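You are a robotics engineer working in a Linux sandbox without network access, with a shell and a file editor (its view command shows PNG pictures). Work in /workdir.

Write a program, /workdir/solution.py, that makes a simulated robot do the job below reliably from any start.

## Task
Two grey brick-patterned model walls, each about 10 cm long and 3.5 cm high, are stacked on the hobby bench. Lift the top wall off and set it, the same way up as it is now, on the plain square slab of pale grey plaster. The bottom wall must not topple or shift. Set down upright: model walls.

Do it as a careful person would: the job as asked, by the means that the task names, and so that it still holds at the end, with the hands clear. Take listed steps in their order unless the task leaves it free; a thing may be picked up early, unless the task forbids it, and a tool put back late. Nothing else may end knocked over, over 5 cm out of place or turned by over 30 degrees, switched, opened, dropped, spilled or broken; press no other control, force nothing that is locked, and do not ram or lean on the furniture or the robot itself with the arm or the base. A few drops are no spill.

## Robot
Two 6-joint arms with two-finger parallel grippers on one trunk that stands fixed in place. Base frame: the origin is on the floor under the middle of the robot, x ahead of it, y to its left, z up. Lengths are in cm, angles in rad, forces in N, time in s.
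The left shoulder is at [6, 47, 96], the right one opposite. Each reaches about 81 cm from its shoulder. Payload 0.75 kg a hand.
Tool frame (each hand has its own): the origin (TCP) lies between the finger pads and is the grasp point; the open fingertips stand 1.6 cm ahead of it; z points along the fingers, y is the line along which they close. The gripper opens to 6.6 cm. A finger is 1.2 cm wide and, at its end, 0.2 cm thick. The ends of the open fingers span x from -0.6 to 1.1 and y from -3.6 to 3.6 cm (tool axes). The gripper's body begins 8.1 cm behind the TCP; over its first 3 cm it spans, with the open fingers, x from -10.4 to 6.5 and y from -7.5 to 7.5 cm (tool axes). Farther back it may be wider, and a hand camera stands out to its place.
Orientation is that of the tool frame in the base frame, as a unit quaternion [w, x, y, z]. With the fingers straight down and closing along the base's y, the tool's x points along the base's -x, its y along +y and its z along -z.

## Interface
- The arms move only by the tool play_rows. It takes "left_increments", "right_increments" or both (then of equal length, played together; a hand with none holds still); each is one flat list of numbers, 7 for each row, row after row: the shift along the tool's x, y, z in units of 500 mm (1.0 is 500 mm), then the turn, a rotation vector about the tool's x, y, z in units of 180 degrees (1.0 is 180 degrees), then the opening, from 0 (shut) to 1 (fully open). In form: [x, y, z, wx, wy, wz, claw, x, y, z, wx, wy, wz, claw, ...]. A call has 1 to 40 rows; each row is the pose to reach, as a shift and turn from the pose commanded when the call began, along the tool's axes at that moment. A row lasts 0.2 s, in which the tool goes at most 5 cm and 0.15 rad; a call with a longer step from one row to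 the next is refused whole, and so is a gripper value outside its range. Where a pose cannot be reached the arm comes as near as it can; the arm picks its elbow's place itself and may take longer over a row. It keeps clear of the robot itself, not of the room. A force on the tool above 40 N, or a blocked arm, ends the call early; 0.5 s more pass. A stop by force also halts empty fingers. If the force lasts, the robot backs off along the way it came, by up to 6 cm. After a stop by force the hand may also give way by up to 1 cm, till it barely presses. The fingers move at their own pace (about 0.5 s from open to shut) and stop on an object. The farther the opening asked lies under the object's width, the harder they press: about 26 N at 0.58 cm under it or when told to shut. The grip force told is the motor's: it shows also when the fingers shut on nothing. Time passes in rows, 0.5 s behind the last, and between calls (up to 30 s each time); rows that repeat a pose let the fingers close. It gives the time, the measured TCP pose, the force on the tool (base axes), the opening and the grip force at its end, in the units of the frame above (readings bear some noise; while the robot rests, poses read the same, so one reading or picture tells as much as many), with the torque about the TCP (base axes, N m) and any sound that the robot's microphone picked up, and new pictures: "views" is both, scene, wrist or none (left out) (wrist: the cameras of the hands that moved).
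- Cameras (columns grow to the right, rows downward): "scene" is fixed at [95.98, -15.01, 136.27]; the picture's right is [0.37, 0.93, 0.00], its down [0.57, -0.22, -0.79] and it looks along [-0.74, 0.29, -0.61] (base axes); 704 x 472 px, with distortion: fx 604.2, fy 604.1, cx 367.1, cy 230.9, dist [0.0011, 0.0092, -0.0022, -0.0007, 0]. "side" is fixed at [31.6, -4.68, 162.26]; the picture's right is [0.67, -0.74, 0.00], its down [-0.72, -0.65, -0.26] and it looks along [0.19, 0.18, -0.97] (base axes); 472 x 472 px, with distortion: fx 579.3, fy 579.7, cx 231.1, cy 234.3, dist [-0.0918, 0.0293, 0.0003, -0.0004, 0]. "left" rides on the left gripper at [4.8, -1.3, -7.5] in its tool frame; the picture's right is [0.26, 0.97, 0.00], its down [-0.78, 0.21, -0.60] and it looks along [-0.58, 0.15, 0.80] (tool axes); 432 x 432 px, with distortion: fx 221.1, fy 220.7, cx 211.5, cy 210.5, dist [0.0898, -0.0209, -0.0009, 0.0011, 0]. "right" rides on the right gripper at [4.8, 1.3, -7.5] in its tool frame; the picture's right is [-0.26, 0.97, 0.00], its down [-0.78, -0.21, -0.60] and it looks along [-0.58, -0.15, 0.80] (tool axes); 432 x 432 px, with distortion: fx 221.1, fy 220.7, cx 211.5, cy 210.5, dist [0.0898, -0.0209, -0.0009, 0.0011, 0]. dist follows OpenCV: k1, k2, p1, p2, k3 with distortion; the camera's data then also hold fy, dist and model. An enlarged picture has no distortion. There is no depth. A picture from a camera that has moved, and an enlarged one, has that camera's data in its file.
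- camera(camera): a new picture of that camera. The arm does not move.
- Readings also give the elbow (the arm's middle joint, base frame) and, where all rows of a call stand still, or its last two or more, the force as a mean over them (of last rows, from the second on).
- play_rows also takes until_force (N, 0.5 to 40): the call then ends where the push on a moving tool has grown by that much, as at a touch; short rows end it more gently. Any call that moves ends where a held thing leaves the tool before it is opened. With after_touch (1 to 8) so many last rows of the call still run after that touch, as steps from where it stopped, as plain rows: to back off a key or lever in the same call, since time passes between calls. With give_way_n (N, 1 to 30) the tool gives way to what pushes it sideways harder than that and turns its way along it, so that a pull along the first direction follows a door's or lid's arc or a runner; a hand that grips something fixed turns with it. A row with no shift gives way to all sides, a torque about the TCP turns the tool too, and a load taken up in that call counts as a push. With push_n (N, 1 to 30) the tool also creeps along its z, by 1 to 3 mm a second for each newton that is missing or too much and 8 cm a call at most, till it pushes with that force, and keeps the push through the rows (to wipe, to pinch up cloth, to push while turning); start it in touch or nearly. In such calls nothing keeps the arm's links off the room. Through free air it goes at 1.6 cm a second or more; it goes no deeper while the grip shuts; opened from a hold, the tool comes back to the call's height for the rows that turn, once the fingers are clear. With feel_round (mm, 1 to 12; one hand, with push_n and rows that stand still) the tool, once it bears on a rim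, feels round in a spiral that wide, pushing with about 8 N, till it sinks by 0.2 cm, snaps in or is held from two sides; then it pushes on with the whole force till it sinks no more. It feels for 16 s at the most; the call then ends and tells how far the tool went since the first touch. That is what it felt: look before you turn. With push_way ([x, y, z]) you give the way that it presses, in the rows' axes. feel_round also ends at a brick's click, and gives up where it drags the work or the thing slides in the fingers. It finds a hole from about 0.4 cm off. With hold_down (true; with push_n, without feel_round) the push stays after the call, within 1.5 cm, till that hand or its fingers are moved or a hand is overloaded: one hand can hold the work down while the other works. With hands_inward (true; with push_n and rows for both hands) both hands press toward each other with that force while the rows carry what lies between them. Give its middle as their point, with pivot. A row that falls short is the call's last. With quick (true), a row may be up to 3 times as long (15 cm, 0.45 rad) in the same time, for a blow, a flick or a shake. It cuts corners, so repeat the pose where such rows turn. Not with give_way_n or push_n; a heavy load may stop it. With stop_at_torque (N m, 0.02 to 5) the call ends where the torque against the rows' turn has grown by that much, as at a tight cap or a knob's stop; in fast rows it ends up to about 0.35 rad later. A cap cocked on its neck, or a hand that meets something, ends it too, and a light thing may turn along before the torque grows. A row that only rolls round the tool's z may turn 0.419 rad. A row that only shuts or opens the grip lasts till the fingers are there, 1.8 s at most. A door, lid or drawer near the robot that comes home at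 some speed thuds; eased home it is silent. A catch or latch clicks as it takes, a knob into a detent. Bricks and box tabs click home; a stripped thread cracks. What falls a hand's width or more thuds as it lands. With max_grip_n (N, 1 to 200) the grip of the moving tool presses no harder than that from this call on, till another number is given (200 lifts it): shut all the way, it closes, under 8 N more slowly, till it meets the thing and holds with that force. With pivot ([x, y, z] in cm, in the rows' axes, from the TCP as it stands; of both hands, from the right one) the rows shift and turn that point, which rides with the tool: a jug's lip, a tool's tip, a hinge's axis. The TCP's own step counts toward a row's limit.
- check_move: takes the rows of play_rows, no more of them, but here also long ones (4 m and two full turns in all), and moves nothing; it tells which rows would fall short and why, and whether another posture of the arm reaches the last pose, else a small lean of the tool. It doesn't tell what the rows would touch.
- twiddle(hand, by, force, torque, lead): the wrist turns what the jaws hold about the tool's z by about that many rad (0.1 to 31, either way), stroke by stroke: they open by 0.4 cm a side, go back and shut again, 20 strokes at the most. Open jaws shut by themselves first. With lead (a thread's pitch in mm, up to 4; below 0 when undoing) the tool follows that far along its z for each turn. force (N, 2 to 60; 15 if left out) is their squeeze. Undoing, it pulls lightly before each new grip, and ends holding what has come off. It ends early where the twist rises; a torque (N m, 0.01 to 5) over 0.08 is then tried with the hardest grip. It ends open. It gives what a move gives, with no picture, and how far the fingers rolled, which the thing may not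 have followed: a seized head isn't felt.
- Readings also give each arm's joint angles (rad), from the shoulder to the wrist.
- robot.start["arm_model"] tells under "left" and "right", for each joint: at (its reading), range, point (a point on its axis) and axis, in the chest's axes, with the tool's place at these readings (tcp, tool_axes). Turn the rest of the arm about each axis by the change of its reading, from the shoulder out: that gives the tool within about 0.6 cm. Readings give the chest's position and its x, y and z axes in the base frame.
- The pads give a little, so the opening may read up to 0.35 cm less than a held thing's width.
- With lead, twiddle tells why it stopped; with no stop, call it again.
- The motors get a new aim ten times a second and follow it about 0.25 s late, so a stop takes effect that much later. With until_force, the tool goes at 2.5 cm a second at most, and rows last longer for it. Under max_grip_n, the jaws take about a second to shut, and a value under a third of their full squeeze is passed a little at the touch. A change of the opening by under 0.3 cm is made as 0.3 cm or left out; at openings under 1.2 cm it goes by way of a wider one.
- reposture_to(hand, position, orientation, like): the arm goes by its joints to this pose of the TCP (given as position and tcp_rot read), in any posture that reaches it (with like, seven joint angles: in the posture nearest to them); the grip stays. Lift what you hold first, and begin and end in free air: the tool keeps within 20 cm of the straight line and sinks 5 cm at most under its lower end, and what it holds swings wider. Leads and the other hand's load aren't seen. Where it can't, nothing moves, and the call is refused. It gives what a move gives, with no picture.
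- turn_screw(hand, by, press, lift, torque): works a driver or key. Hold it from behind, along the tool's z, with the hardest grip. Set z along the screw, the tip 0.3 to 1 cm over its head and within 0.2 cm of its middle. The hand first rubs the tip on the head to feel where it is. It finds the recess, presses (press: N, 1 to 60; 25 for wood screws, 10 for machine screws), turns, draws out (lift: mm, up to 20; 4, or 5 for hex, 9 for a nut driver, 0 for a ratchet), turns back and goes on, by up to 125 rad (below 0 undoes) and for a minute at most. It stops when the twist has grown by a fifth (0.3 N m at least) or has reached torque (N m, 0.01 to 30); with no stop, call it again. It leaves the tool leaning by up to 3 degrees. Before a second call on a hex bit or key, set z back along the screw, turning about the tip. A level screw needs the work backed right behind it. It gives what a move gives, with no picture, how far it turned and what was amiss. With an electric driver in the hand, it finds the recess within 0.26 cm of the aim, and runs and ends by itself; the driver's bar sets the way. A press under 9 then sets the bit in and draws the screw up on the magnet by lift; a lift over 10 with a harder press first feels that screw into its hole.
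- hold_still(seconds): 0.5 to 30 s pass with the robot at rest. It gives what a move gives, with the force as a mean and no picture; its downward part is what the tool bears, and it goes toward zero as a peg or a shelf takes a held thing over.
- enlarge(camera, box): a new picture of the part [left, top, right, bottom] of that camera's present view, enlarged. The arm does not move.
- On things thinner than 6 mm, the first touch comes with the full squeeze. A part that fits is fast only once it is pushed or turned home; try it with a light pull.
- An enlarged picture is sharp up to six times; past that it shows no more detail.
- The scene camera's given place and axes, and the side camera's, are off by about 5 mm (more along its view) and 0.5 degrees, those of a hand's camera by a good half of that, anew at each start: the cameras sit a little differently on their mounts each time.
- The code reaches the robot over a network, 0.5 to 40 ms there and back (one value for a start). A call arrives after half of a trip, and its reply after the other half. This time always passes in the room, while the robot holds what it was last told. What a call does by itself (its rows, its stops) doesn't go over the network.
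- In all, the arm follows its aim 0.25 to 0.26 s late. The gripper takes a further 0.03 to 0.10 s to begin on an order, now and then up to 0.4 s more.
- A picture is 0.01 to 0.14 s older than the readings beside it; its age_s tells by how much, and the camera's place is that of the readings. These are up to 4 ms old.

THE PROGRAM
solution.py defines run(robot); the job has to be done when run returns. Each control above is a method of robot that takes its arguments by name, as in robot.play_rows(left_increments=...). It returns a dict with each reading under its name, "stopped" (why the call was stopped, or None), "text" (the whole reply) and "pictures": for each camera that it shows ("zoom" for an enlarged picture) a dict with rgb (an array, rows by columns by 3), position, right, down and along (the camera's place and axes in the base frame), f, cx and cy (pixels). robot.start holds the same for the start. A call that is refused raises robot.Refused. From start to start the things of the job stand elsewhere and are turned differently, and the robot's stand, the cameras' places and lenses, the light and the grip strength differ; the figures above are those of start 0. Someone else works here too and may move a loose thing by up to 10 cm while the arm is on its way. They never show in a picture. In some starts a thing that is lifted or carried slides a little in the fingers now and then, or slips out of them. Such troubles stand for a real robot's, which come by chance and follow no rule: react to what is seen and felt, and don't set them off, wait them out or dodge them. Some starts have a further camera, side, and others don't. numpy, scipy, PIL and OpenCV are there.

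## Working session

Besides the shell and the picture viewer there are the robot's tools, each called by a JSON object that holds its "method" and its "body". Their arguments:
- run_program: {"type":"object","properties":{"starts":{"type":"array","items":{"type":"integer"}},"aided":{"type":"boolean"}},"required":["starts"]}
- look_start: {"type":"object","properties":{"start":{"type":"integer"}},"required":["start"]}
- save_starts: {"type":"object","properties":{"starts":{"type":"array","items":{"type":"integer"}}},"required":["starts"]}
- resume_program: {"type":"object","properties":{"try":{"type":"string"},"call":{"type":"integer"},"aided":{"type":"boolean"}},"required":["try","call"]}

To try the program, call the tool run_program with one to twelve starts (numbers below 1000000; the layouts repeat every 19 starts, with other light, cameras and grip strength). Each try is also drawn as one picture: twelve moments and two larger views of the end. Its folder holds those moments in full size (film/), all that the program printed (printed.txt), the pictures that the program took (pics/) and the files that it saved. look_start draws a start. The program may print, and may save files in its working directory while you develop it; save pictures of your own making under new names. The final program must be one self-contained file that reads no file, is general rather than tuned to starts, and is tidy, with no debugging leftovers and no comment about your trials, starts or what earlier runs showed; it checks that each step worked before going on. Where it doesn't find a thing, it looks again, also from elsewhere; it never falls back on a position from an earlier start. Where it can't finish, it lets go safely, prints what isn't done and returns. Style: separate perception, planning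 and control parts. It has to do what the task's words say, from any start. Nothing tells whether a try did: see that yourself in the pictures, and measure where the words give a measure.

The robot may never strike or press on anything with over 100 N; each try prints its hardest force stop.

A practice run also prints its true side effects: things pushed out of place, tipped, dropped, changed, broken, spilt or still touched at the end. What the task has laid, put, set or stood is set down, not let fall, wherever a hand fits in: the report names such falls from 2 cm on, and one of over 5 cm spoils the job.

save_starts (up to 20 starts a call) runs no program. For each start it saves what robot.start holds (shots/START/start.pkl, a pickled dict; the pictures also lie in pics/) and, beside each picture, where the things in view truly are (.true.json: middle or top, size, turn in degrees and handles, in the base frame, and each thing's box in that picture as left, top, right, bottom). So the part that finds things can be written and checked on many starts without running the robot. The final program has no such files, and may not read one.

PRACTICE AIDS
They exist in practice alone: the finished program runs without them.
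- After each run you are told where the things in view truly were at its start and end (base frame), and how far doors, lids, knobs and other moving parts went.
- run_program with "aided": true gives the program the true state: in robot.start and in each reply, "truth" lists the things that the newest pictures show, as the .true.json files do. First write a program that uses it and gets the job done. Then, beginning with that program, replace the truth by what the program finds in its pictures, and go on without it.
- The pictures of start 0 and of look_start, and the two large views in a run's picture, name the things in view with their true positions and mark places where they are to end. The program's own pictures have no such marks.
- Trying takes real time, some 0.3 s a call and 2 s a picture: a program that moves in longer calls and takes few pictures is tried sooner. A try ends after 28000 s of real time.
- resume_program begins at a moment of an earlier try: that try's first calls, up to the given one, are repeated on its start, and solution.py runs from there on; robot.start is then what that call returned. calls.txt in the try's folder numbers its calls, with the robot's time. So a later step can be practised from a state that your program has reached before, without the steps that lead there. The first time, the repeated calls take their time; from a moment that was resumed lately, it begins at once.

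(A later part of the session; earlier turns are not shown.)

{"method": "run_program", "body": {"starts": [0,2,4,6,8,9,10,12,13,14,16,17], "aided": true}}

```text
start 0: the program ran to its end; ended at 105 s after 49 calls; force stops 0; side effects: none; picture: runs/019_start0/film.png
truly, at the start (base frame, cm): model wall middle [54.7, 15.0, 85.4], turned -90.0 degrees; plaster model base middle [54.9, 0.8, 80.9], turned -88.0 degrees; model wall middle [54.7, 15.0, 81.8], turned -90.0 degrees
truly, at the end (base frame, cm): model wall middle [57.6, 10.5, 82.7], turned -104.0 degrees; plaster model base middle [54.9, 0.8, 80.9], turned -88.0 degrees; model wall middle [54.7, 15.0, 81.8], turned -90.0 degrees
leg: left span 2.2 tilt 39 off -0.0 skew 0 | slid 1.8 cm 2 deg
DROP at [54.92  8.03 87.96] heading -73 roll 37
Setback: test drop.
fallen 1.06 (array([57.7 , 10.58, 82.84]), array([ 0.18, -0.01,  0.98]))
fallen 0.94 (array([57.61, 10.68, 82.7 ]), array([-0.17, -0.01,  0.99]))
top side: like 1.00 z [0.05 0.18 0.98] rolls 0
Not done: the top wall does not stand on the slab, since no arm can take the wall where it is.

start 2: the program ran to its end; ended at 92 s after 71 calls; force stops 0; side effects: none; picture: runs/019_start2/film.png
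truly, at the start (base frame, cm): model wall middle [61.7, 15.0, 85.4], turned -90.0 degrees; plaster model base middle [53.5, 0.2, 80.9], turned 146.0 degrees; model wall middle [61.7, 15.0, 81.8], turned -90.0 degrees
truly, at the end (base frame, cm): model wall middle [53.7, 0.3, 83.6], turned -52.0 degrees; plaster model base middle [53.5, 0.2, 80.9], turned 146.0 degrees; model wall middle [61.7, 15.0, 81.8], turned -87.0 degrees
truly, parts that move: battery tester slider slides from 0 (shut) to 30 (open) mm: 0 at the start, 0 to 0 on the way, 0 at the end
DROP at [55.45  4.07 86.29] heading -69 roll -23
Setback: test drop.
leg: left span 2.2 tilt 39 off -0.0 skew 0 | slid 0.1 cm 1 deg
The top wall stands on the slab.

start 4: the program crashed; ended at 337 s after 120 calls; force stops 3, the hardest at 40 N; side effects: model wall broken; model wall was pushed out of place; model wall is still touched; model wall was dropped, not set down; model wall was to be left alone; picture: runs/019_start4/film.png
truly, at the start (base frame, cm): model wall middle [58.0, 7.0, 85.4], turned -90.0 degrees; plaster model base middle [65.1, -11.2, 80.9], turned -128.0 degrees; model wall middle [58.0, 7.0, 81.8], turned -90.0 degrees; dice tower middle [57.5, 79.5, 88.5], turned 0.0 degrees; game cartridge middle [70.8, 85.0, 84.2], turned -90.0 degrees; dime middle [54.3, 102.9, 80.5], turned 44.0 degrees; arcade token middle [58.1, 101.3, 80.5], turned -48.0 degrees
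truly, at the end (base frame, cm): model wall middle [1134.8, -6983.2, -5999.9], turned -170.0 degrees; plaster model base middle [65.1, -11.2, 80.9], turned -128.0 degrees; model wall middle [50.4, -3.1, 81.8], turned -84.0 degrees; die middle [77.5, 2.0, 80.8], turned -90.0 degrees; die middle [77.5, -8.0, 80.8], turned -50.0 degrees; die middle [78.5, -3.0, 80.8], turned -70.0 degrees; art brush middle [75.0, -18.5, 80.5], turned -82.0 degrees; golem figure middle [80.0, 10.0, 82.6], turned -90.0 degrees; robot figure middle [80.0, 16.5, 83.0], turned -90.0 degrees; print tray middle [80.0, 16.5, 80.6], turned -90.0 degrees; owl figure middle [80.0, 23.0, 82.9], turned -90.0 degrees; paint pot middle [91.0, 0.0, 82.5], turned -90.0 degrees; paint pot middle [91.8, -5.5, 82.5], turned -90.0 degrees; paint pot middle [91.0, -11.0, 82.5], turned -90.0 degrees; computer drive middle [82.5, -30.0, 85.5], turned -90.0 degrees; paint pot middle [91.8, -16.5, 82.5], turned -90.0 degrees
 (left hand): the force on the tool passed its limit at 40 N (the readings are from after the stop); the commanded pose is now the mea slack 4.3 w 2.11
Setback: stopped in row 5 (left hand): the force on the tool passed its limit at 40 N (the readings are from after the stop); the commanded pose is now the measured one.
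STOP stopped in row 5 (left hand): the force on the tool passed its limit at 40 N (the readings are from after the stop); the commanded pose is now the mea slack 4.8 w 2.11
Setback: stopped in row 5 (left hand): the force on the tool passed its limit at 40 N (the readings are from after the stop); the commanded pose is now the measured one.
STOP stopped in row 5 (left hand): the force on the tool passed its limit at 40 N (the readings are from after the stop); the commanded pose is now the mea slack 6.9 w 2.07
Setback: stopped in row 5 (left hand): the force on the tool passed its limit at 40 N (the readings are from after the stop); the commanded pose is now the measured one.
Not done: the top wall does not stand on the slab, since there is no place within reach to stand the wall.
Traceback (most recent call last):
  File "solution.py", line 1778, in run
    job.do()
    ~~~~~~^^
  File "solution.py", line 1591, in do
    self.deliver()
    ~~~~~~~~~~~~^^
  File "solution.py", line 1664, in deliver
    place = self.plan_place()
  File "solution.py", line 1833, in _pp2
    p = _pp(self, aside); print("  place", p.cost, p.on_slab, p.pose(self.world).origin, np.degrees(p.pose(self.world).heading)); return p
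  File "solution.py", line 1685, in plan_place
    raise Unfinished("there is no place within reach to stand the wall")
<run_path>.Unfinished: there is no place within reach to stand the wall

During handling of the above exception, another exception occurred:

Traceback (most recent call last):
  File "solution.py", line 1883, in run
    try: _run(robot)
         ~~~~^^^^^^^
  File "solution.py", line 1781, in run
    job.give_up(errors)
    ~~~~~~~~~~~^^^^^^^^
  File "solution.py", line 1769, in give_up
    steps = [self.put_aside] * self.arm.feels_wall() + [self.withdraw] + [arm.park for arm in self.arms]
            ~~~~~~~~~~~~~~~~~^~~~~~~~~~~~~~~~~~~~~~~
TypeError: can't multiply sequence by non-int of type 'numpy.bool'

start 6: the program ran to its end; ended at 236 s after 52 calls; force stops 0; side effects: model wall broken; model wall was dropped, not set down; picture: runs/019_start6/film.png
truly, at the start (base frame, cm): model wall middle [53.9, 15.0, 85.4], turned -90.0 degrees; plaster model base middle [55.9, -15.6, 80.9], turned 87.0 degrees; model wall middle [53.9, 15.0, 81.8], turned -90.0 degrees
truly, at the end (base frame, cm): model wall middle [1132.1, -6985.0, -6001.0], turned 131.0 degrees; plaster model base middle [55.9, -15.6, 80.9], turned 87.0 degrees; model wall middle [53.9, 15.0, 81.8], turned -90.0 degrees
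DROP at [52.48  4.9  87.86] heading -85 roll -37
Setback: test drop.
fallen 0.52 (array([ 54.33, -15.22,  82.9 ]), array([ 0.,  1., -0.]))
fallen 0.25 (array([59.66, 18.94, 85.  ]), array([-1., -0.,  0.]))
fallen 0.58 (array([53.39, 14.07, 84.7 ]), array([-0.,  1.,  0.]))
fallen 0.60 (array([53.38, 14.04, 84.7 ]), array([-0.,  1.,  0.]))
fallen 0.52 (array([ 54.32, -15.22,  82.9 ]), array([ 0.,  1., -0.]))
fallen 0.25 (array([59.64, 18.93, 85.  ]), array([-1., -0.,  0.]))
fallen 0.59 (array([53.38, 14.07, 84.7 ]), array([-0.,  1.,  0.]))
fallen 0.60 (array([53.38, 14.06, 84.7 ]), array([-0.,  1., -0.]))
fallen 0.51 (array([ 51.78, -14.49,  82.9 ]), array([-0.,  1.,  0.]))
fallen 0.52 (array([52.92, 10.93, 84.7 ]), array([-0.,  1.,  0.]))
fallen 0.37 (array([52.9 , 14.32, 84.7 ]), array([-0.,  1.,  0.]))
Not done: the top wall does not stand on the slab, since the top wall is nowhere to be seen.

start 8: the program ran to its end; ended at 117 s after 77 calls; force stops 0; side effects: none; picture: runs/019_start8/film.png
truly, at the start (base frame, cm): model wall middle [58.0, 16.1, 85.4], turned -90.0 degrees; plaster model base middle [65.9, -8.0, 80.9], turned 100.0 degrees; model wall middle [58.0, 16.1, 81.8], turned -90.0 degrees; dice tower middle [57.5, 69.5, 88.5], turned 0.0 degrees; nickel middle [52.9, 88.5, 80.5], turned 111.0 degrees; quarter middle [56.5, 87.9, 80.5], turned 19.0 degrees; dime middle [54.3, 92.9, 80.5], turned 44.0 degrees; quarter middle [52.7, 95.9, 80.5], turned -23.0 degrees; coin dish middle [55.5, 93.5, 80.6], turned -90.0 degrees; arcade token middle [58.1, 91.3, 80.5], turned -48.0 degrees; arcade token middle [56.9, 95.1, 80.5], turned -115.0 degrees; quarter middle [53.3, 99.3, 80.5], turned -90.0 degrees; arcade token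 middle [57.5, 98.5, 80.5], turned 178.0 degrees; game cartridge middle [70.8, 75.0, 84.2], turned -90.0 degrees
truly, at the end (base frame, cm): model wall middle [66.1, -8.0, 83.6], turned -139.0 degrees; plaster model base middle [65.9, -8.0, 80.9], turned 100.0 degrees; model wall middle [58.2, 16.0, 81.8], turned -90.0 degrees; dice tower middle [57.5, 69.5, 88.5], turned 0.0 degrees
DROP at [52.78  3.51 87.61] heading -84 roll -34
Setback: test drop.
leg: right span 2.2 tilt 45 off -0.0 skew 0 | slid 0.4 cm 2 deg
The top wall stands on the slab.

start 9: the program ran to its end; ended at 103 s after 70 calls; force stops 0; side effects: none; picture: runs/019_start9/film.png
truly, at the start (base frame, cm): model wall middle [63.0, 14.8, 85.4], turned -90.0 degrees; plaster model base middle [60.6, -15.4, 80.9], turned 33.0 degrees; model wall middle [63.0, 14.8, 81.8], turned -90.0 degrees
truly, at the end (base frame, cm): model wall middle [60.9, -15.5, 83.6], turned -121.0 degrees; plaster model base middle [60.6, -15.4, 80.9], turned 33.0 degrees; model wall middle [63.0, 14.8, 81.8], turned -89.0 degrees
truly, parts that move: battery tester slider slides from 0 (shut) to 30 (open) mm: 0 at the start, 0 to 0 on the way, 0 at the end
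DROP at [56.39  0.95 86.07] heading -83 roll 33
Setback: test drop.
leg: right span 2.2 tilt 45 off -0.0 skew -30 | slid 0.9 cm 1 deg
The top wall stands on the slab.

start 10: the program ran to its end; ended at 128 s after 75 calls; force stops 0; side effects: none; picture: runs/019_start10/film.png
truly, at the start (base frame, cm): model wall middle [58.0, 12.7, 85.4], turned -90.0 degrees; plaster model base middle [58.1, -12.4, 80.9], turned -3.0 degrees; model wall middle [58.0, 12.7, 81.8], turned -90.0 degrees; art brush middle [75.0, -8.5, 80.5], turned -82.0 degrees; palette with green paint middle [76.5, -30.0, 80.4], turned -90.0 degrees; die middle [77.5, 12.0, 80.8], turned -90.0 degrees
truly, at the end (base frame, cm): model wall middle [58.3, -12.4, 83.6], turned -117.0 degrees; plaster model base middle [58.1, -12.4, 80.9], turned -3.0 degrees; model wall middle [58.1, 12.7, 81.8], turned -90.0 degrees; badge middle [58.5, -68.7, 80.7], turned -90.0 degrees; teal gamepad right thumb stick middle [71.0, -50.6, 83.7], turned to -0.0 degrees (shut 0.0, open 20.0)
truly, parts that move: resin curing box door turns from 0 (shut) to 120 (open) degrees: 0 at the start, 0 to 0 on the way, 0 at the end; resin curing box time dial turns from 0 (shut) to 120 (open) degrees: 0 at the start, 0 to 0 on the way, 0 at the end; resin curing box start button slides from 0 (shut) to 3 (open) mm: -0 at the start, -0 to -0 on the way, -0 at the end; teal gamepad left thumb stick turns from 0 (shut) to 20 (open) degrees: -0 at the start, -0 to -0 on the way, -0 at the end; teal gamepad battery button slides from 0 (shut) to 2 (open) mm: -0 at the start, -0 to -0 on the way, -0 at the end; teal gamepad right thumb stick turns from 0 (shut) to 20 (open) degrees: -0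 at the start, -0 to -0 on the way, -0 at the end; orange gamepad left thumb stick turns from 0 (shut) to 20 (open) degrees: -0 at the start, -0 to -0 on the way, -0 at the end; orange gamepad left stick base turns from 0 (shut) to 20 (open) degrees: 0 at the start, 0 to 0 on the way, 0 at the end
DROP at [54.69  5.3  87.78] heading -86 roll -31
Setback: test drop.
fallen 1.12 (array([50.49,  6.03, 81.8 ]), array([ 0., -0.,  1.]))
top side: like -0.92 z [-0. -0.  1.] rolls 0
leg: right span 2.2 tilt 45 off -0.0 skew 0 | slid 0.5 cm 1 deg
The top wall stands on the slab.

start 12: the program ran to its end; ended at 138 s after 87 calls; force stops 0; side effects: none; picture: runs/019_start12/film.png
truly, at the start (base frame, cm): model wall middle [58.0, 3.4, 85.4], turned -90.0 degrees; plaster model base middle [64.2, -19.3, 80.9], turned 21.0 degrees; model wall middle [58.0, 3.4, 81.8], turned -90.0 degrees; dice tower middle [57.5, 79.5, 88.5], turned 0.0 degrees; nickel middle [52.9, 98.5, 80.5], turned 111.0 degrees; quarter middle [56.5, 97.9, 80.5], turned 19.0 degrees; game cartridge middle [70.8, 85.0, 84.2], turned -90.0 degrees; dime middle [54.3, 102.9, 80.5], turned 44.0 degrees; arcade token middle [58.1, 101.3, 80.5], turned -48.0 degrees; coin dish middle [55.5, 103.5, 80.6], turned -90.0 degrees; game disc middle [78.2, 68.0, 86.5], turned -90.0 degrees; game cartridge middle [75.3, 85.0, 84.2], turned -90.0 degrees
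truly, at the end (base frame, cm): model wall middle [64.4, -19.5, 83.6], turned -145.0 degrees; plaster model base middle [64.2, -19.3, 80.9], turned 21.0 degrees; model wall middle [58.0, 3.3, 81.8], turned -93.0 degrees
truly, parts that move: teal gamepad left thumb stick turns from 0 (shut) to 20 (open) degrees: -0 at the start, -0 to -0 on the way, -0 at the end; teal gamepad right thumb stick turns from 0 (shut) to 20 (open) degrees: -0 at the start, -0 to -0 on the way, -0 at the end
DROP at [ 62.51 -10.34  86.81] heading 63 roll -35
Setback: test drop.
fallen 1.09 (array([ 63.49, -10.59,  81.8 ]), array([0., 0., 1.]))
top side: like 0.97 z [-0. -0.  1.] rolls 0
leg: right span 2.2 tilt 30 off -0.0 skew 0 | slid 1.7 cm 1 deg
leg: right span 2.2 tilt 30 off -0.0 skew 0 | slid 0.1 cm 1 deg
The top wall stands on the slab.

start 13: the program ran to its end; ended at 322 s after 138 calls; force stops 0; side effects: none; picture: runs/019_start13/film.png
truly, at the start (base frame, cm): model wall middle [58.0, 5.0, 85.4], turned -90.0 degrees; plaster model base middle [60.7, -20.2, 80.9], turned 114.0 degrees; model wall middle [58.0, 5.0, 81.8], turned -90.0 degrees; dice tower middle [57.5, 84.5, 88.5], turned 0.0 degrees; nickel middle [52.9, 103.5, 80.5], turned 111.0 degrees; game cartridge middle [70.8, 90.0, 84.2], turned -90.0 degrees
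truly, at the end (base frame, cm): model wall middle [60.7, -20.0, 83.6], turned 169.0 degrees; plaster model base middle [60.4, -19.7, 80.9], turned 115.0 degrees; model wall middle [58.0, 5.0, 81.8], turned -90.0 degrees
truly, parts that move: teal gamepad left stick base turns from 0 (shut) to 20 (open) degrees: 0 at the start, 0 to 0 on the way, 0 at the end; teal gamepad right thumb stick turns from 0 (shut) to 20 (open) degrees: -0 at the start, -0 to -0 on the way, -0 at the end; teal gamepad right stick base turns from 0 (shut) to 20 (open) degrees: 0 at the start, 0 to 0 on the way, 0 at the end; teal gamepad button one slides from 0 (shut) to 2 (open) mm: -0 at the start, -0 to -0 on the way, -0 at the end; teal gamepad left thumb stick turns from 0 (shut) to 20 (open) degrees: -0 at the start, -0 to -0 on the way, -0 at the end
DROP at [ 60.9  -18.04  86.68] heading 65 roll 30
Setback: test drop.
Setback: the fingers did not close on the wall.
fallen 1.11 (array([ 59.28, -17.13,  82.9 ]), array([0., 1., 0.]))
fallen 0.75 (array([ 58.43, -16.64,  83.6 ]), array([0., 0., 1.]))
fallen 1.11 (array([ 59.31, -17.13,  82.9 ]), array([0., 1., 0.]))
fallen 0.76 (array([ 58.43, -16.64,  83.6 ]), array([0., 0., 1.]))
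fallen 1.10 (array([ 59.22, -17.34,  82.9 ]), array([ 0.,  1., -0.]))
top side: like -0.82 z [-0.96  0.29 -0.  ] rolls -1
leg: right span 3.6 tilt 39 off -0.0 skew 0 | slid 0.1 cm 1 deg
leg: right span 2.2 tilt 42 off -0.0 skew 0 | slid 0.1 cm 1 deg
The top wall stands on the slab.

start 14: the program ran to its end; ended at 79 s after 39 calls; force stops 0; side effects: model wall tipped; picture: runs/019_start14/film.png
truly, at the start (base frame, cm): model wall middle [53.9, 10.0, 85.4], turned -90.0 degrees; plaster model base middle [58.6, -10.6, 80.9], turned -23.0 degrees; model wall middle [53.9, 10.0, 81.8], turned -90.0 degrees; robot figure middle [80.0, 11.5, 83.0], turned -90.0 degrees; owl figure middle [80.0, 18.0, 82.9], turned -90.0 degrees; rechargeable battery middle [77.4, 29.5, 83.0], turned -90.0 degrees; print tray middle [80.0, 11.5, 80.6], turned -90.0 degrees; golem figure middle [80.0, 5.0, 82.6], turned -90.0 degrees; art brush middle [75.0, -23.5, 80.5], turned -82.0 degrees; die middle [77.5, -3.0, 80.8], turned -90.0 degrees; rechargeable battery middle [77.4, 33.5, 83.0], turned -90.0 degrees
truly, at the end (base frame, cm): model wall middle [67.0, -12.4, 81.8], turned -108.0 degrees; plaster model base middle [58.6, -10.6, 80.9], turned -23.0 degrees; model wall middle [53.9, 10.0, 81.8], turned -92.0 degrees
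DROP at [58.54 -8.56 86.7 ] heading 65 roll -37
Setback: test drop.
fallen 1.04 (array([ 65.83, -12.02,  81.8 ]), array([0., 0., 1.]))
top side: like -1.00 z [ 0.  0. -1.] rolls -2
Not done: the top wall does not stand on the slab, since no arm can take the wall where it is.

start 16: the program ran to its end; ended at 136 s after 78 calls; force stops 0; side effects: none; picture: runs/019_start16/film.png
truly, at the start (base frame, cm): model wall middle [63.1, 10.0, 85.4], turned -90.0 degrees; plaster model base middle [64.7, -19.4, 80.9], turned -159.0 degrees; model wall middle [63.1, 10.0, 81.8], turned -90.0 degrees; dice tower middle [57.5, 74.5, 88.5], turned 0.0 degrees; dime middle [54.3, 97.9, 80.5], turned 44.0 degrees; coin dish middle [55.5, 98.5, 80.6], turned -90.0 degrees; game cartridge middle [70.8, 80.0, 84.2], turned -90.0 degrees; arcade token middle [56.9, 100.1, 80.5], turned -115.0 degrees; game cartridge middle [75.3, 80.0, 84.2], turned -90.0 degrees; arcade token middle [57.5, 103.5, 80.5], turned 178.0 degrees
truly, at the end (base frame, cm): model wall middle [64.5, -19.2, 83.6], turned -126.0 degrees; plaster model base middle [64.7, -19.4, 80.9], turned -159.0 degrees; model wall middle [63.1, 10.0, 81.8], turned -88.0 degrees
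truly, parts that move: teal gamepad left thumb stick turns from 0 (shut) to 20 (open) degrees: -0 at the start, -0 to -0 on the way, -0 at the end
DROP at [57.6   3.94 86.97] heading -85 roll -34
Setback: test drop.
fallen 0.99 (array([54.41,  5.44, 81.8 ]), array([0., 0., 1.]))
top side: like 0.71 z [-0.  0.  1.] rolls 0
leg: right span 2.2 tilt 48 off -0.0 skew -30 | slid 0.4 cm 1 deg
The top wall stands on the slab.

start 17: the program ran to its end; ended at 246 s after 130 calls; force stops 0; side effects: none; picture: runs/019_start17/film.png
truly, at the start (base frame, cm): model wall middle [58.0, 14.9, 85.4], turned -90.0 degrees; plaster model base middle [64.3, -12.9, 80.9], turned -18.0 degrees; model wall middle [58.0, 14.9, 81.8], turned -90.0 degrees; dice tower middle [57.5, 69.5, 88.5], turned 0.0 degrees; nickel middle [52.9, 88.5, 80.5], turned 111.0 degrees; quarter middle [56.5, 87.9, 80.5], turned 19.0 degrees; dime middle [54.3, 92.9, 80.5], turned 44.0 degrees; quarter middle [52.7, 95.9, 80.5], turned -23.0 degrees; coin dish middle [55.5, 93.5, 80.6], turned -90.0 degrees; arcade token middle [58.1, 91.3, 80.5], turned -48.0 degrees; arcade token middle [56.9, 95.1, 80.5], turned -115.0 degrees; quarter middle [53.3, 99.3, 80.5], turned -90.0 degrees; game cartridge middle [70.8, 75.0, 84.2], turned -90.0 degrees; arcade token middle [57.5, 98.5, 80.5], turned 178.0 degrees
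truly, at the end (base frame, cm): model wall middle [64.4, -12.8, 83.6], turned -133.0 degrees; plaster model base middle [64.3, -12.9, 80.9], turned -18.0 degrees; model wall middle [58.0, 14.9, 81.8], turned -90.0 degrees
DROP at [53.23  0.5  86.22] heading -83 roll 28
Setback: test drop.
fallen 0.56 (array([56.85,  4.4 , 85.  ]), array([-1.,  0.,  0.]))
fallen 0.50 (array([56.87,  4.28, 85.  ]), array([-1.,  0.,  0.]))
fallen 1.14 (array([55.52,  2.55, 81.8 ]), array([0., 0., 1.]))
top side: like 0.91 z [-0.  0.  1.] rolls 0
Setback: the wall is out of this arm's reach.
leg: left span 2.2 tilt 36 off -0.0 skew 0 | slid 0.3 cm 1 deg
leg: right span 2.2 tilt 42 off -0.0 skew -12 | slid 0.3 cm 2 deg
The top wall stands on the slab.
```

```bash
cd /workdir && cut -c1-200 runs/019_start4/trace.txt | grep -v "flex\|search\|sync" | head -150
```

```text
   truth [([58.0, 7.0, 85.4], -90.0, 0), ([65.1, -11.2, 80.9], -128.0, 0), ([58.0, 7.0, 81.8], -90.0, 0)]
   measure#1 stack shift [0.23 1.71 0.94] turn [-0.25 -0.09 -0.3 ] agreed 1.00
     evidence 1.01
   relief -0.93 [-0.93 -0.   -0.  ]
   truth [([58.0, 7.0, 85.4], -90.0, 0), ([65.1, -11.2, 80.9], -128.0, 0), ([58.0, 7.0, 81.8], -90.0, 0)]
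   measure#2 stack shift [-0.18 -0.06 -0.74] turn [-0.04 -0.13  0.52] agreed 1.00
     evidence 1.03
   relief -0.39 [-0.39  0.01 -0.  ]
  grasp left span 2.2 tilt 48 off -0.0 skew 0
  t=8.4 right rows 20 at [ 32.86 -41.99 106.15] err [-0.12 -0.01  0.16] dq [  2 -11   5  -2  -4   5] way [-1 -1  1 -1 -1 -1] mid [-1 -7 -4  1 -2 -4] slack 19.9 F [12.4, 3.3, 6.1] w 6.59 
  t=15.2 left rows 26 at [58.25 18.04 93.22] err [-0.1   0.22 -0.99] dq [ -2   6  19  -3 -11  -7] way [ 1  1 -1  1 -1 -1] mid [  1 -19 -14   2   3   5] slack 4.9 F [-19.3, 7.4, 0.7] w 6.59 
   truth [([58.0, 7.0, 85.4], -90.0, 0), ([65.1, -11.2, 80.9], -128.0, 0), ([58.0, 7.0, 81.8], -90.0, 0)]
   truth [([58.0, 7.0, 85.4], -90.0, 0), ([65.1, -11.2, 80.9], -128.0, 0), ([58.0, 7.0, 81.8], -90.0, 0)]
   truth [([58.0, 7.0, 85.4], -90.0, 0), ([65.1, -11.2, 80.9], -128.0, 0), ([58.0, 7.0, 81.8], -90.0, 0)]
   measure#3 stack shift [ 0.46 -0.03  2.1 ] turn [-4.49  0.17  0.86] agreed 0.98
     evidence 0.92
   measure#4 stack shift [ 0.11  0.44 -0.13] turn [ 0.09  0.25 -0.58] agreed 0.41
     evidence 0.61
   measure#5 stack shift [-0.4   1.88  0.79] turn [ 1.61  1.13 -0.27] agreed 0.81
     evidence 0.81
   measure#6 stack shift [0.16 0.82 0.97] turn [-0.98  0.6  -5.68] agreed 0.58
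     evidence 0.69
   measure#7 stack shift [ 0.16 -1.01  2.1 ] turn [-4.42  0.15  0.87] agreed 0.99
     evidence 0.92
  grasp left span 2.2 tilt 45 off -0.0 skew 0
  t=21.0 left rows 6 at [58.11 10.76 89.38] err [-0.12 -0.03 -0.37] dq [ 2  4  1 -5  1  7] way [ 1  1 -1  1 -1  1] mid [  0 -22 -15   6   3   0] slack 3.6 F [-22.5, 9.4, 1.5] w 6.59 
   truth [([58.0, 7.0, 85.4], -90.0, 0), ([65.1, -11.2, 80.9], -128.0, 0), ([58.0, 7.0, 81.8], -90.0, 0)]
   measure#8 stack shift [-0.04  0.03 -0.1 ] turn [-0.12  0.74  0.13] agreed 0.98
     evidence 0.92
   measure#9 stack shift [-0.34  1.13 -0.1 ] turn [-0.1   0.73  0.14] agreed 0.97
     evidence 0.91
   measure#10 stack shift [ 0.04  0.53 -1.29] turn [ 3.57  0.59 -1.03] agreed 0.40
     evidence 0.59
   measure#11 stack shift [-0.33  1.42 -1.35] turn [2.29 0.36 1.09] agreed 0.49
     evidence 0.62
   measure#12 stack shift [ 0.21 -0.33  0.25] turn [ 0.6  -0.4  -9.82] agreed 0.69
     evidence 0.65
  grasp left span 2.2 tilt 45 off -0.0 skew 0
  t=26.1 left rows 6 at [58.25  7.87 86.07] err [ 0.01  0.04 -0.18] dq [ -1   9 -11  -1   9   0] way [ 1  1 -1  1 -1  1] mid [  1 -29  -6   7  -4   0] slack 2.7 F [-23.1, 11.4, 2.9] w 6.59 
   truth [([58.0, 7.0, 85.4], -90.0, 0), ([65.1, -11.2, 80.9], -128.0, 0), ([58.0, 7.0, 81.8], -90.0, 0)]
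   measure#13 stack shift [0.06 0.04 0.06] turn [-0.29  0.1  -0.08] agreed 0.86
     evidence 0.77
  t=27.6 left rows 1 at [58.3   7.86 85.8 ] err [-0.01 -0.02 -0.45] dq [  1   4   7   1 -10  -4] way [-1 -1  1  1 -1 -1] mid [  0 -32 -11   7   3   3] slack 2.7 F [30.7, -13.0, -5.5] w 6.59 
  t=28.7 left rows 1 at [58.23  7.82 86.25] err [-0.07 -0.06  0.  ] dq [ 1 -1  3  1 -1  5] way [-1 -1 -1  1  1  1] mid [ -1 -31 -13   7   4  -1] slack 2.7 F [1.8, -1.3, -8.0] w 6.59 
  t=30.1 grip 3.2: width 3.18 force 0.1 at [58.27  7.8  86.32]
  t=31.4 grip 0.0: width 2.07 force 33.0 at [58.28  7.84 86.48]
  t=33.5 left rows 6 at [58.42  7.91 89.27] err [0.13 0.07 0.5 ] dq [-2 -3 -9 -2  6 -2] way [-1 -1 -1 -1  1  1] mid [  0 -28  -6   8  -1   0] slack 2.4 F [19.6, -9.8, -6.2] w 2.07 
   truth [([58.1, 7.0, 88.2], -90.0, 1), ([65.1, -11.2, 80.9], -128.0, 0), ([58.0, 7.0, 81.8], -90.0, 0)]
   measure#14 wall shift [-0.09  0.    0.08] turn [ 0.22 -0.   -0.37] agreed 0.73
   truth [([58.1, 7.0, 88.3], -90.0, 1), ([65.1, -11.2, 80.9], -128.0, 0), ([58.0, 7.0, 81.8], -90.0, 0)]
   truth [([58.1, 7.0, 88.3], -90.0, 1), ([65.1, -11.2, 80.9], -128.0, 0), ([58.0, 7.0, 81.8], -90.0, 0)]
  place 19.3387218113164 False [52.  -6.  81.8] -82.50000000000001
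  t=38.2 left rows 13 at [53.16 -2.75 88.21] err [0.02 0.06 0.31] dq [-2 -6  2  2  3 -3] way [ 1  1 -1 -1 -1  1] mid [  1 -24  -8   7  -3   2] slack 3.2 F [-20.3, 15.7, 1.6] w 2.07 
  t=40.9 left rows 9 at [51.81 -1.68 87.8 ] err [-0.13 -0.03 -0.28] dq [  2 -13  34   3 -13 -14] way [-1  1  1  1  1  1] mid [  0 -14 -26   4   7  13] slack 0.2 F [-1.7, -0.3, 0.8] w 2.07 
  t=42.4 grip 6.6: width 6.59 force 0.0 at [51.58 -1.57 86.93]
DROP at [53.18 -3.57 87.21] heading -84 roll -27
Setback: test drop.
  t=43.5 grip 6.6: width 6.59 force 0.1 at [51.62 -1.59 86.93]
  t=45.7 left rows 6 at [52.14  1.18 93.47] err [-0.17  0.07 -0.54] dq [ 1  6  3 -2  7  8] way [-1 -1  1 -1  1  1] mid [  0 -19 -29   6   2   7] slack 0.2 F [-4.4, 1.1, -5.9] w 6.59 
  t=47.8 left rows 6 at [54.24  6.66 93.23] err [ 0.07 -0.16 -0.24] dq [ 2  8 -6  2 -5  1] way [-1 -1  1  1  1 -1] mid [ -2 -24 -25   5   6   6] slack 1.0 F [26.9, -13.4, -3.7] w 6.59 
   truth [([1134.8, -6983.2, -5999.9], -170.0, 85), ([65.1, -11.2, 80.9], -128.0, 0), ([58.0, 7.0, 81.8], -90.0, 0)]
   measure#15 wall shift [4.52 1.39 0.6 ] turn [ 0.71 -3.7   0.82] agreed 0.22
     evidence 0.30
   measure#16 wall shift [-0.11  0.14 -0.08] turn [0.45 0.99 7.53] agreed 0.25
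     evidence 0.43
  t=49.7 left rows 2 at [54.56  7.46 94.98] err [ 0.09  0.15 -0.02] dq [-2 -3  6 -2 -2 -7] way [-1 -1 -1 -1  1  1] mid [  0 -22 -29   6   7  11] slack 0.7 F [-1.3, -1.7, -7.2] w 6.59 
  t=57.7 left rows 35 at [ 33.06  41.87 107.18] err [ 0.05 -0.13  1.22] dq [ -4 -16 -24  11  10   3] way [-1 -1  1 -1  1  1] mid [  3 -10 -11  -2   0   9] slack 19.7 F [12.2, -2.7, 3.9] w 6.59 
   truth [([1134.8, -6983.2, -5999.9], -170.0, 85), ([65.1, -11.2, 80.9], -128.0, 0), ([58.0, 7.0, 81.8], -90.0, 0)]
   measure#17 slab shift [-1.02  1.18  1.61] turn [-0.75  1.94 -1.44] agreed 0.89
     evidence 0.89
   measure#18 wall shift [-0.96 -0.8  -0.04] turn [ 0.29 -1.08  1.5 ] agreed 1.00
     evidence 0.99
fallen 0.57 (array([59.55, 11.02, 84.7 ]), array([ 0.,  1., -0.]))
   measure#20 slab shift [-1.11  0.72  1.41] turn [-0.72  1.2  -1.26] agreed 0.74
     evidence 0.81
   measure#21 wall shift [-0.85 -0.56  0.11] turn [ 0.21 -0.52  1.37] agreed 1.00
     evidence 1.00
fallen 0.53 (array([59.56, 11.02, 84.7 ]), array([ 0.,  1., -0.]))
   truth [([1134.8, -6983.2, -5999.9], -170.0, 85), ([65.1, -11.2, 80.9], -128.0, 0), ([58.0, 7.0, 81.8], -90.0, 0)]
   measure#23 slab shift [ 0.18  0.22 -0.54] turn [ 0.21 -0.29 -0.41] agreed 0.96
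     evidence 0.96
   measure#24 wall shift [-0.51 -0.37  0.01] turn [-0.    0.33  0.6 ] agreed 0.97
     evidence 0.99
fallen 0.94 (array([59.44,  9.81, 85.4 ]), array([-0., -0.,  1.]))
   relief 0.00 [ 0. -0. -0.]
   measure#26 slab shift [ 0.18  0.21 -0.56] turn [ 0.22 -0.32 -0.47] agreed 0.99
     evidence 1.06
   measure#27 wall shift [-0.52 -0.34  0.11] turn [0.08 0.4  1.  ] agreed 1.00
     evidence 0.92
fallen 0.59 (array([ 67.99, -12.63,  83.6 ]), array([-0., -0.,  1.]))
   measure#29 slab shift [-0.03 -0.05  0.03] turn [-0.08 -0.06 -0.35] agreed 1.00
     evidence 0.00
   measure#30 wall shift [-0.23 -0.13 -0.59] turn [0.02 0.04 0.26] agreed 1.00
     evidence 1.03
fallen 0.49 (array([58.68,  7.66, 84.7 ]), array([0., 1., 0.]))
   truth [([1134.8, -6983.2, -5999.9], -170.0, 85), ([65.1, -11.2, 80.9], -128.0, 0), ([58.0, 7.0, 81.8], -90.0, 0)]
   measure#32 slab shift [-1.04  0.82  1.46] turn [-0.66  1.73 -1.45] agreed 0.76
     evidence 0.83
   measure#33 wall shift [-0.96 -0.5   0.1 ] turn [ 0.18 -0.75  1.48] agreed 0.99
     evidence 0.99
fallen 0.56 (array([59.53, 11.02, 84.7 ]), array([0., 1., 0.]))
   truth [([1134.8, -6983.2, -5999.9], -170.0, 85), ([65.1, -11.2, 80.9], -128.0, 0), ([58.0, 7.0, 81.8], -90.0, 0)]
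   measure#35 slab shift [0. 0. 0.] turn [0. 0. 0.] agreed 0.00
     evidence 0.00
   measure#36 wall shift [-0.22 -0.13 -0.58] turn [0.04 0.05 0.28] agreed 0.99
     evidence 1.02
fallen 0.49 (array([47.31,  4.24, 85.  ]), array([-1., -0.,  0.]))
   measure#38 slab shift [-0.38 -0.5   0.26] turn [-0.29  0.19 -0.11] agreed 0.00
     evidence 0.00
   measure#39 wall shift [-0.25 -0.14 -0.64] turn [0.02 0.03 0.25] agreed 1.00
     evidence 1.01
fallen 0.56 (array([39.81,  1.57, 81.8 ]), array([-0., -0.,  1.]))
  t=217.8 left rows 13 at [ 47.48  16.91 107.57] err [ 0.01 -0.13 -0.65] dq [ 3 13 -2 -4  7 11] way [ 1  1 -1  1 -1 -1] mid [  1 -19  -9   1  -6   1] slack 12.3 F [-11.6, 9.7, -4.7] w 6.59 
   truth [([1134.8, -6983.2, -5999.9], -170.0, 85), ([65.1, -11.2, 80.9], -128.0, 0), ([58.0, 7.0, 81.8], -90.0, 0)]
   measure#41 slab shift [-2.96  0.73 -3.19] turn [ 1.57  4.27 -0.41] agreed 0.98
     evidence 0.88
   measure#42 wall shift [-0.73 -0.55 -0.  ] turn [-0.84  1.09  0.12] agreed 0.81
     evidence 0.94
fallen 0.55 (array([66.26, -7.71, 83.6 ]), array([-0., -0.,  1.]))
  t=239.8 left rows 13 at [ 33.09  42.   106.44] err [ 0.1  -0.02  0.47] dq [-1 -9 -6  1 -4 -4] way [-1 -1  1 -1  1  1] mid [  1 -12  -5   0  -3   4] slack 19.7 F [12.5, -2.1, 3.9] w 6.59 
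  t=243.3 right rows 13 at [ 47.73 -17.09 107.06] err [ 0.24 -0.07 -1.16] dq [-4 19  5 -1 -1 -5] way [ 1  1 -1 -1 -1 -1] mid [  1 -21  -7   2  -1   0] slack 10.9 F [-6.5, -5.2, -1.4] w 6.59 
   truth [([65.1, -11.2, 80.9], -128.0, 0), ([58.0, 7.0, 81.8], -90.0, 0)]
   measure#44 slab shift [0. 0. 0.] turn [0. 0. 0.] agreed 0.00
     evidence 0.00
   measure#45 wall shift [-0.51 -1.45 -1.12] turn [-2.93 -0.73  1.83] agreed 0.66
     evidence 0.87
fallen 0.52 (array([57.33,  4.28, 84.7 ]), array([ 0.,  1., -0.]))
  t=263.3 right rows 12 at [ 32.77 -41.85 106.6 ] err [-0.21  0.13  0.61] dq [  2 -18  -4   5   4  -1] way [-1 -1  1  1  1  1] mid [-1 -8 -4 -2 -4  0] slack 19.6 F [12.1, 3.5, 4.3] w 6.59 
top side: like -0.00 z [ 0. -0.  1.] rolls 0
  grasp left span 2.2 tilt 48 off -0.0 skew 0
  t=271.8 left rows 29 at [59.61 20.88 93.14] err [ 0.02  0.17 -1.06] dq [  0  16  -1 -12   0  11] way [ 1  1 -1  1 -1 -1] mid [  2 -24  -3   9  -2  -4] slack 4.2 F [-22.0, 6.3, 0.6] w 6.59 
   truth [([65.1, -11.2, 80.9], -128.0, 0), ([58.0, 7.0, 81.8], -90.0, 0)]
   truth [([65.1, -11.2, 80.9], -128.0, 0), ([58.0, 7.0, 81.8], -90.0, 0)]
   truth [([65.1, -11.2, 80.9], -128.0, 0), ([58.0, 7.0, 81.8], -90.0, 0)]
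   measure#47 wall shift [-1.04 -1.96 -3.1 ] turn [ 1.66 -0.62  0.31] agreed 0.95
     evidence 0.94
   measure#48 wall shift [-0.03 -0.08 -0.27] turn [ 0.07 -0.2  -2.07] agreed 0.61
     evidence 0.70
   measure#49 wall shift [ 0.42 -0.06 -0.4 ] turn [ 0.54 -0.06 -1.54] agreed 0.22
     evidence 0.36
   measure#50 wall shift [ 0.08 -2.28 -2.75] turn [ 2.48 -0.89  0.11] agreed 0.87
     evidence 0.89
   measure#51 wall shift [-0.28  0.34 -0.35] turn [ 0.42  0.34 -2.16] agreed 0.27
     evidence 0.37
Setback: the wall has been moved.
  t=275.2 grip 6.6: width 6.59 force 0.1 at [59.61 20.77 95.83]
  grasp left span 2.2 tilt 45 off -0.0 skew 0
  t=278.6 left rows 3 at [58.25 18.22 93.93] err [-0.15 -0.17 -0.32] dq [ 3  4  4  2 -1 -8] way [ 1 -1  1 -1 -1 -1] mid [ -1 -27  -6   8  -1   1] slack 5.1 F [26.6, -5.6, -2.6] w 6.59 
   truth [([65.1, -11.2, 80.9], -128.0, 0), ([58.0, 7.0, 81.8], -90.0, 0)]
   truth [([65.1, -11.2, 80.9], -128.0, 0), ([58.0, 7.0, 81.8], -90.0, 0)]
```

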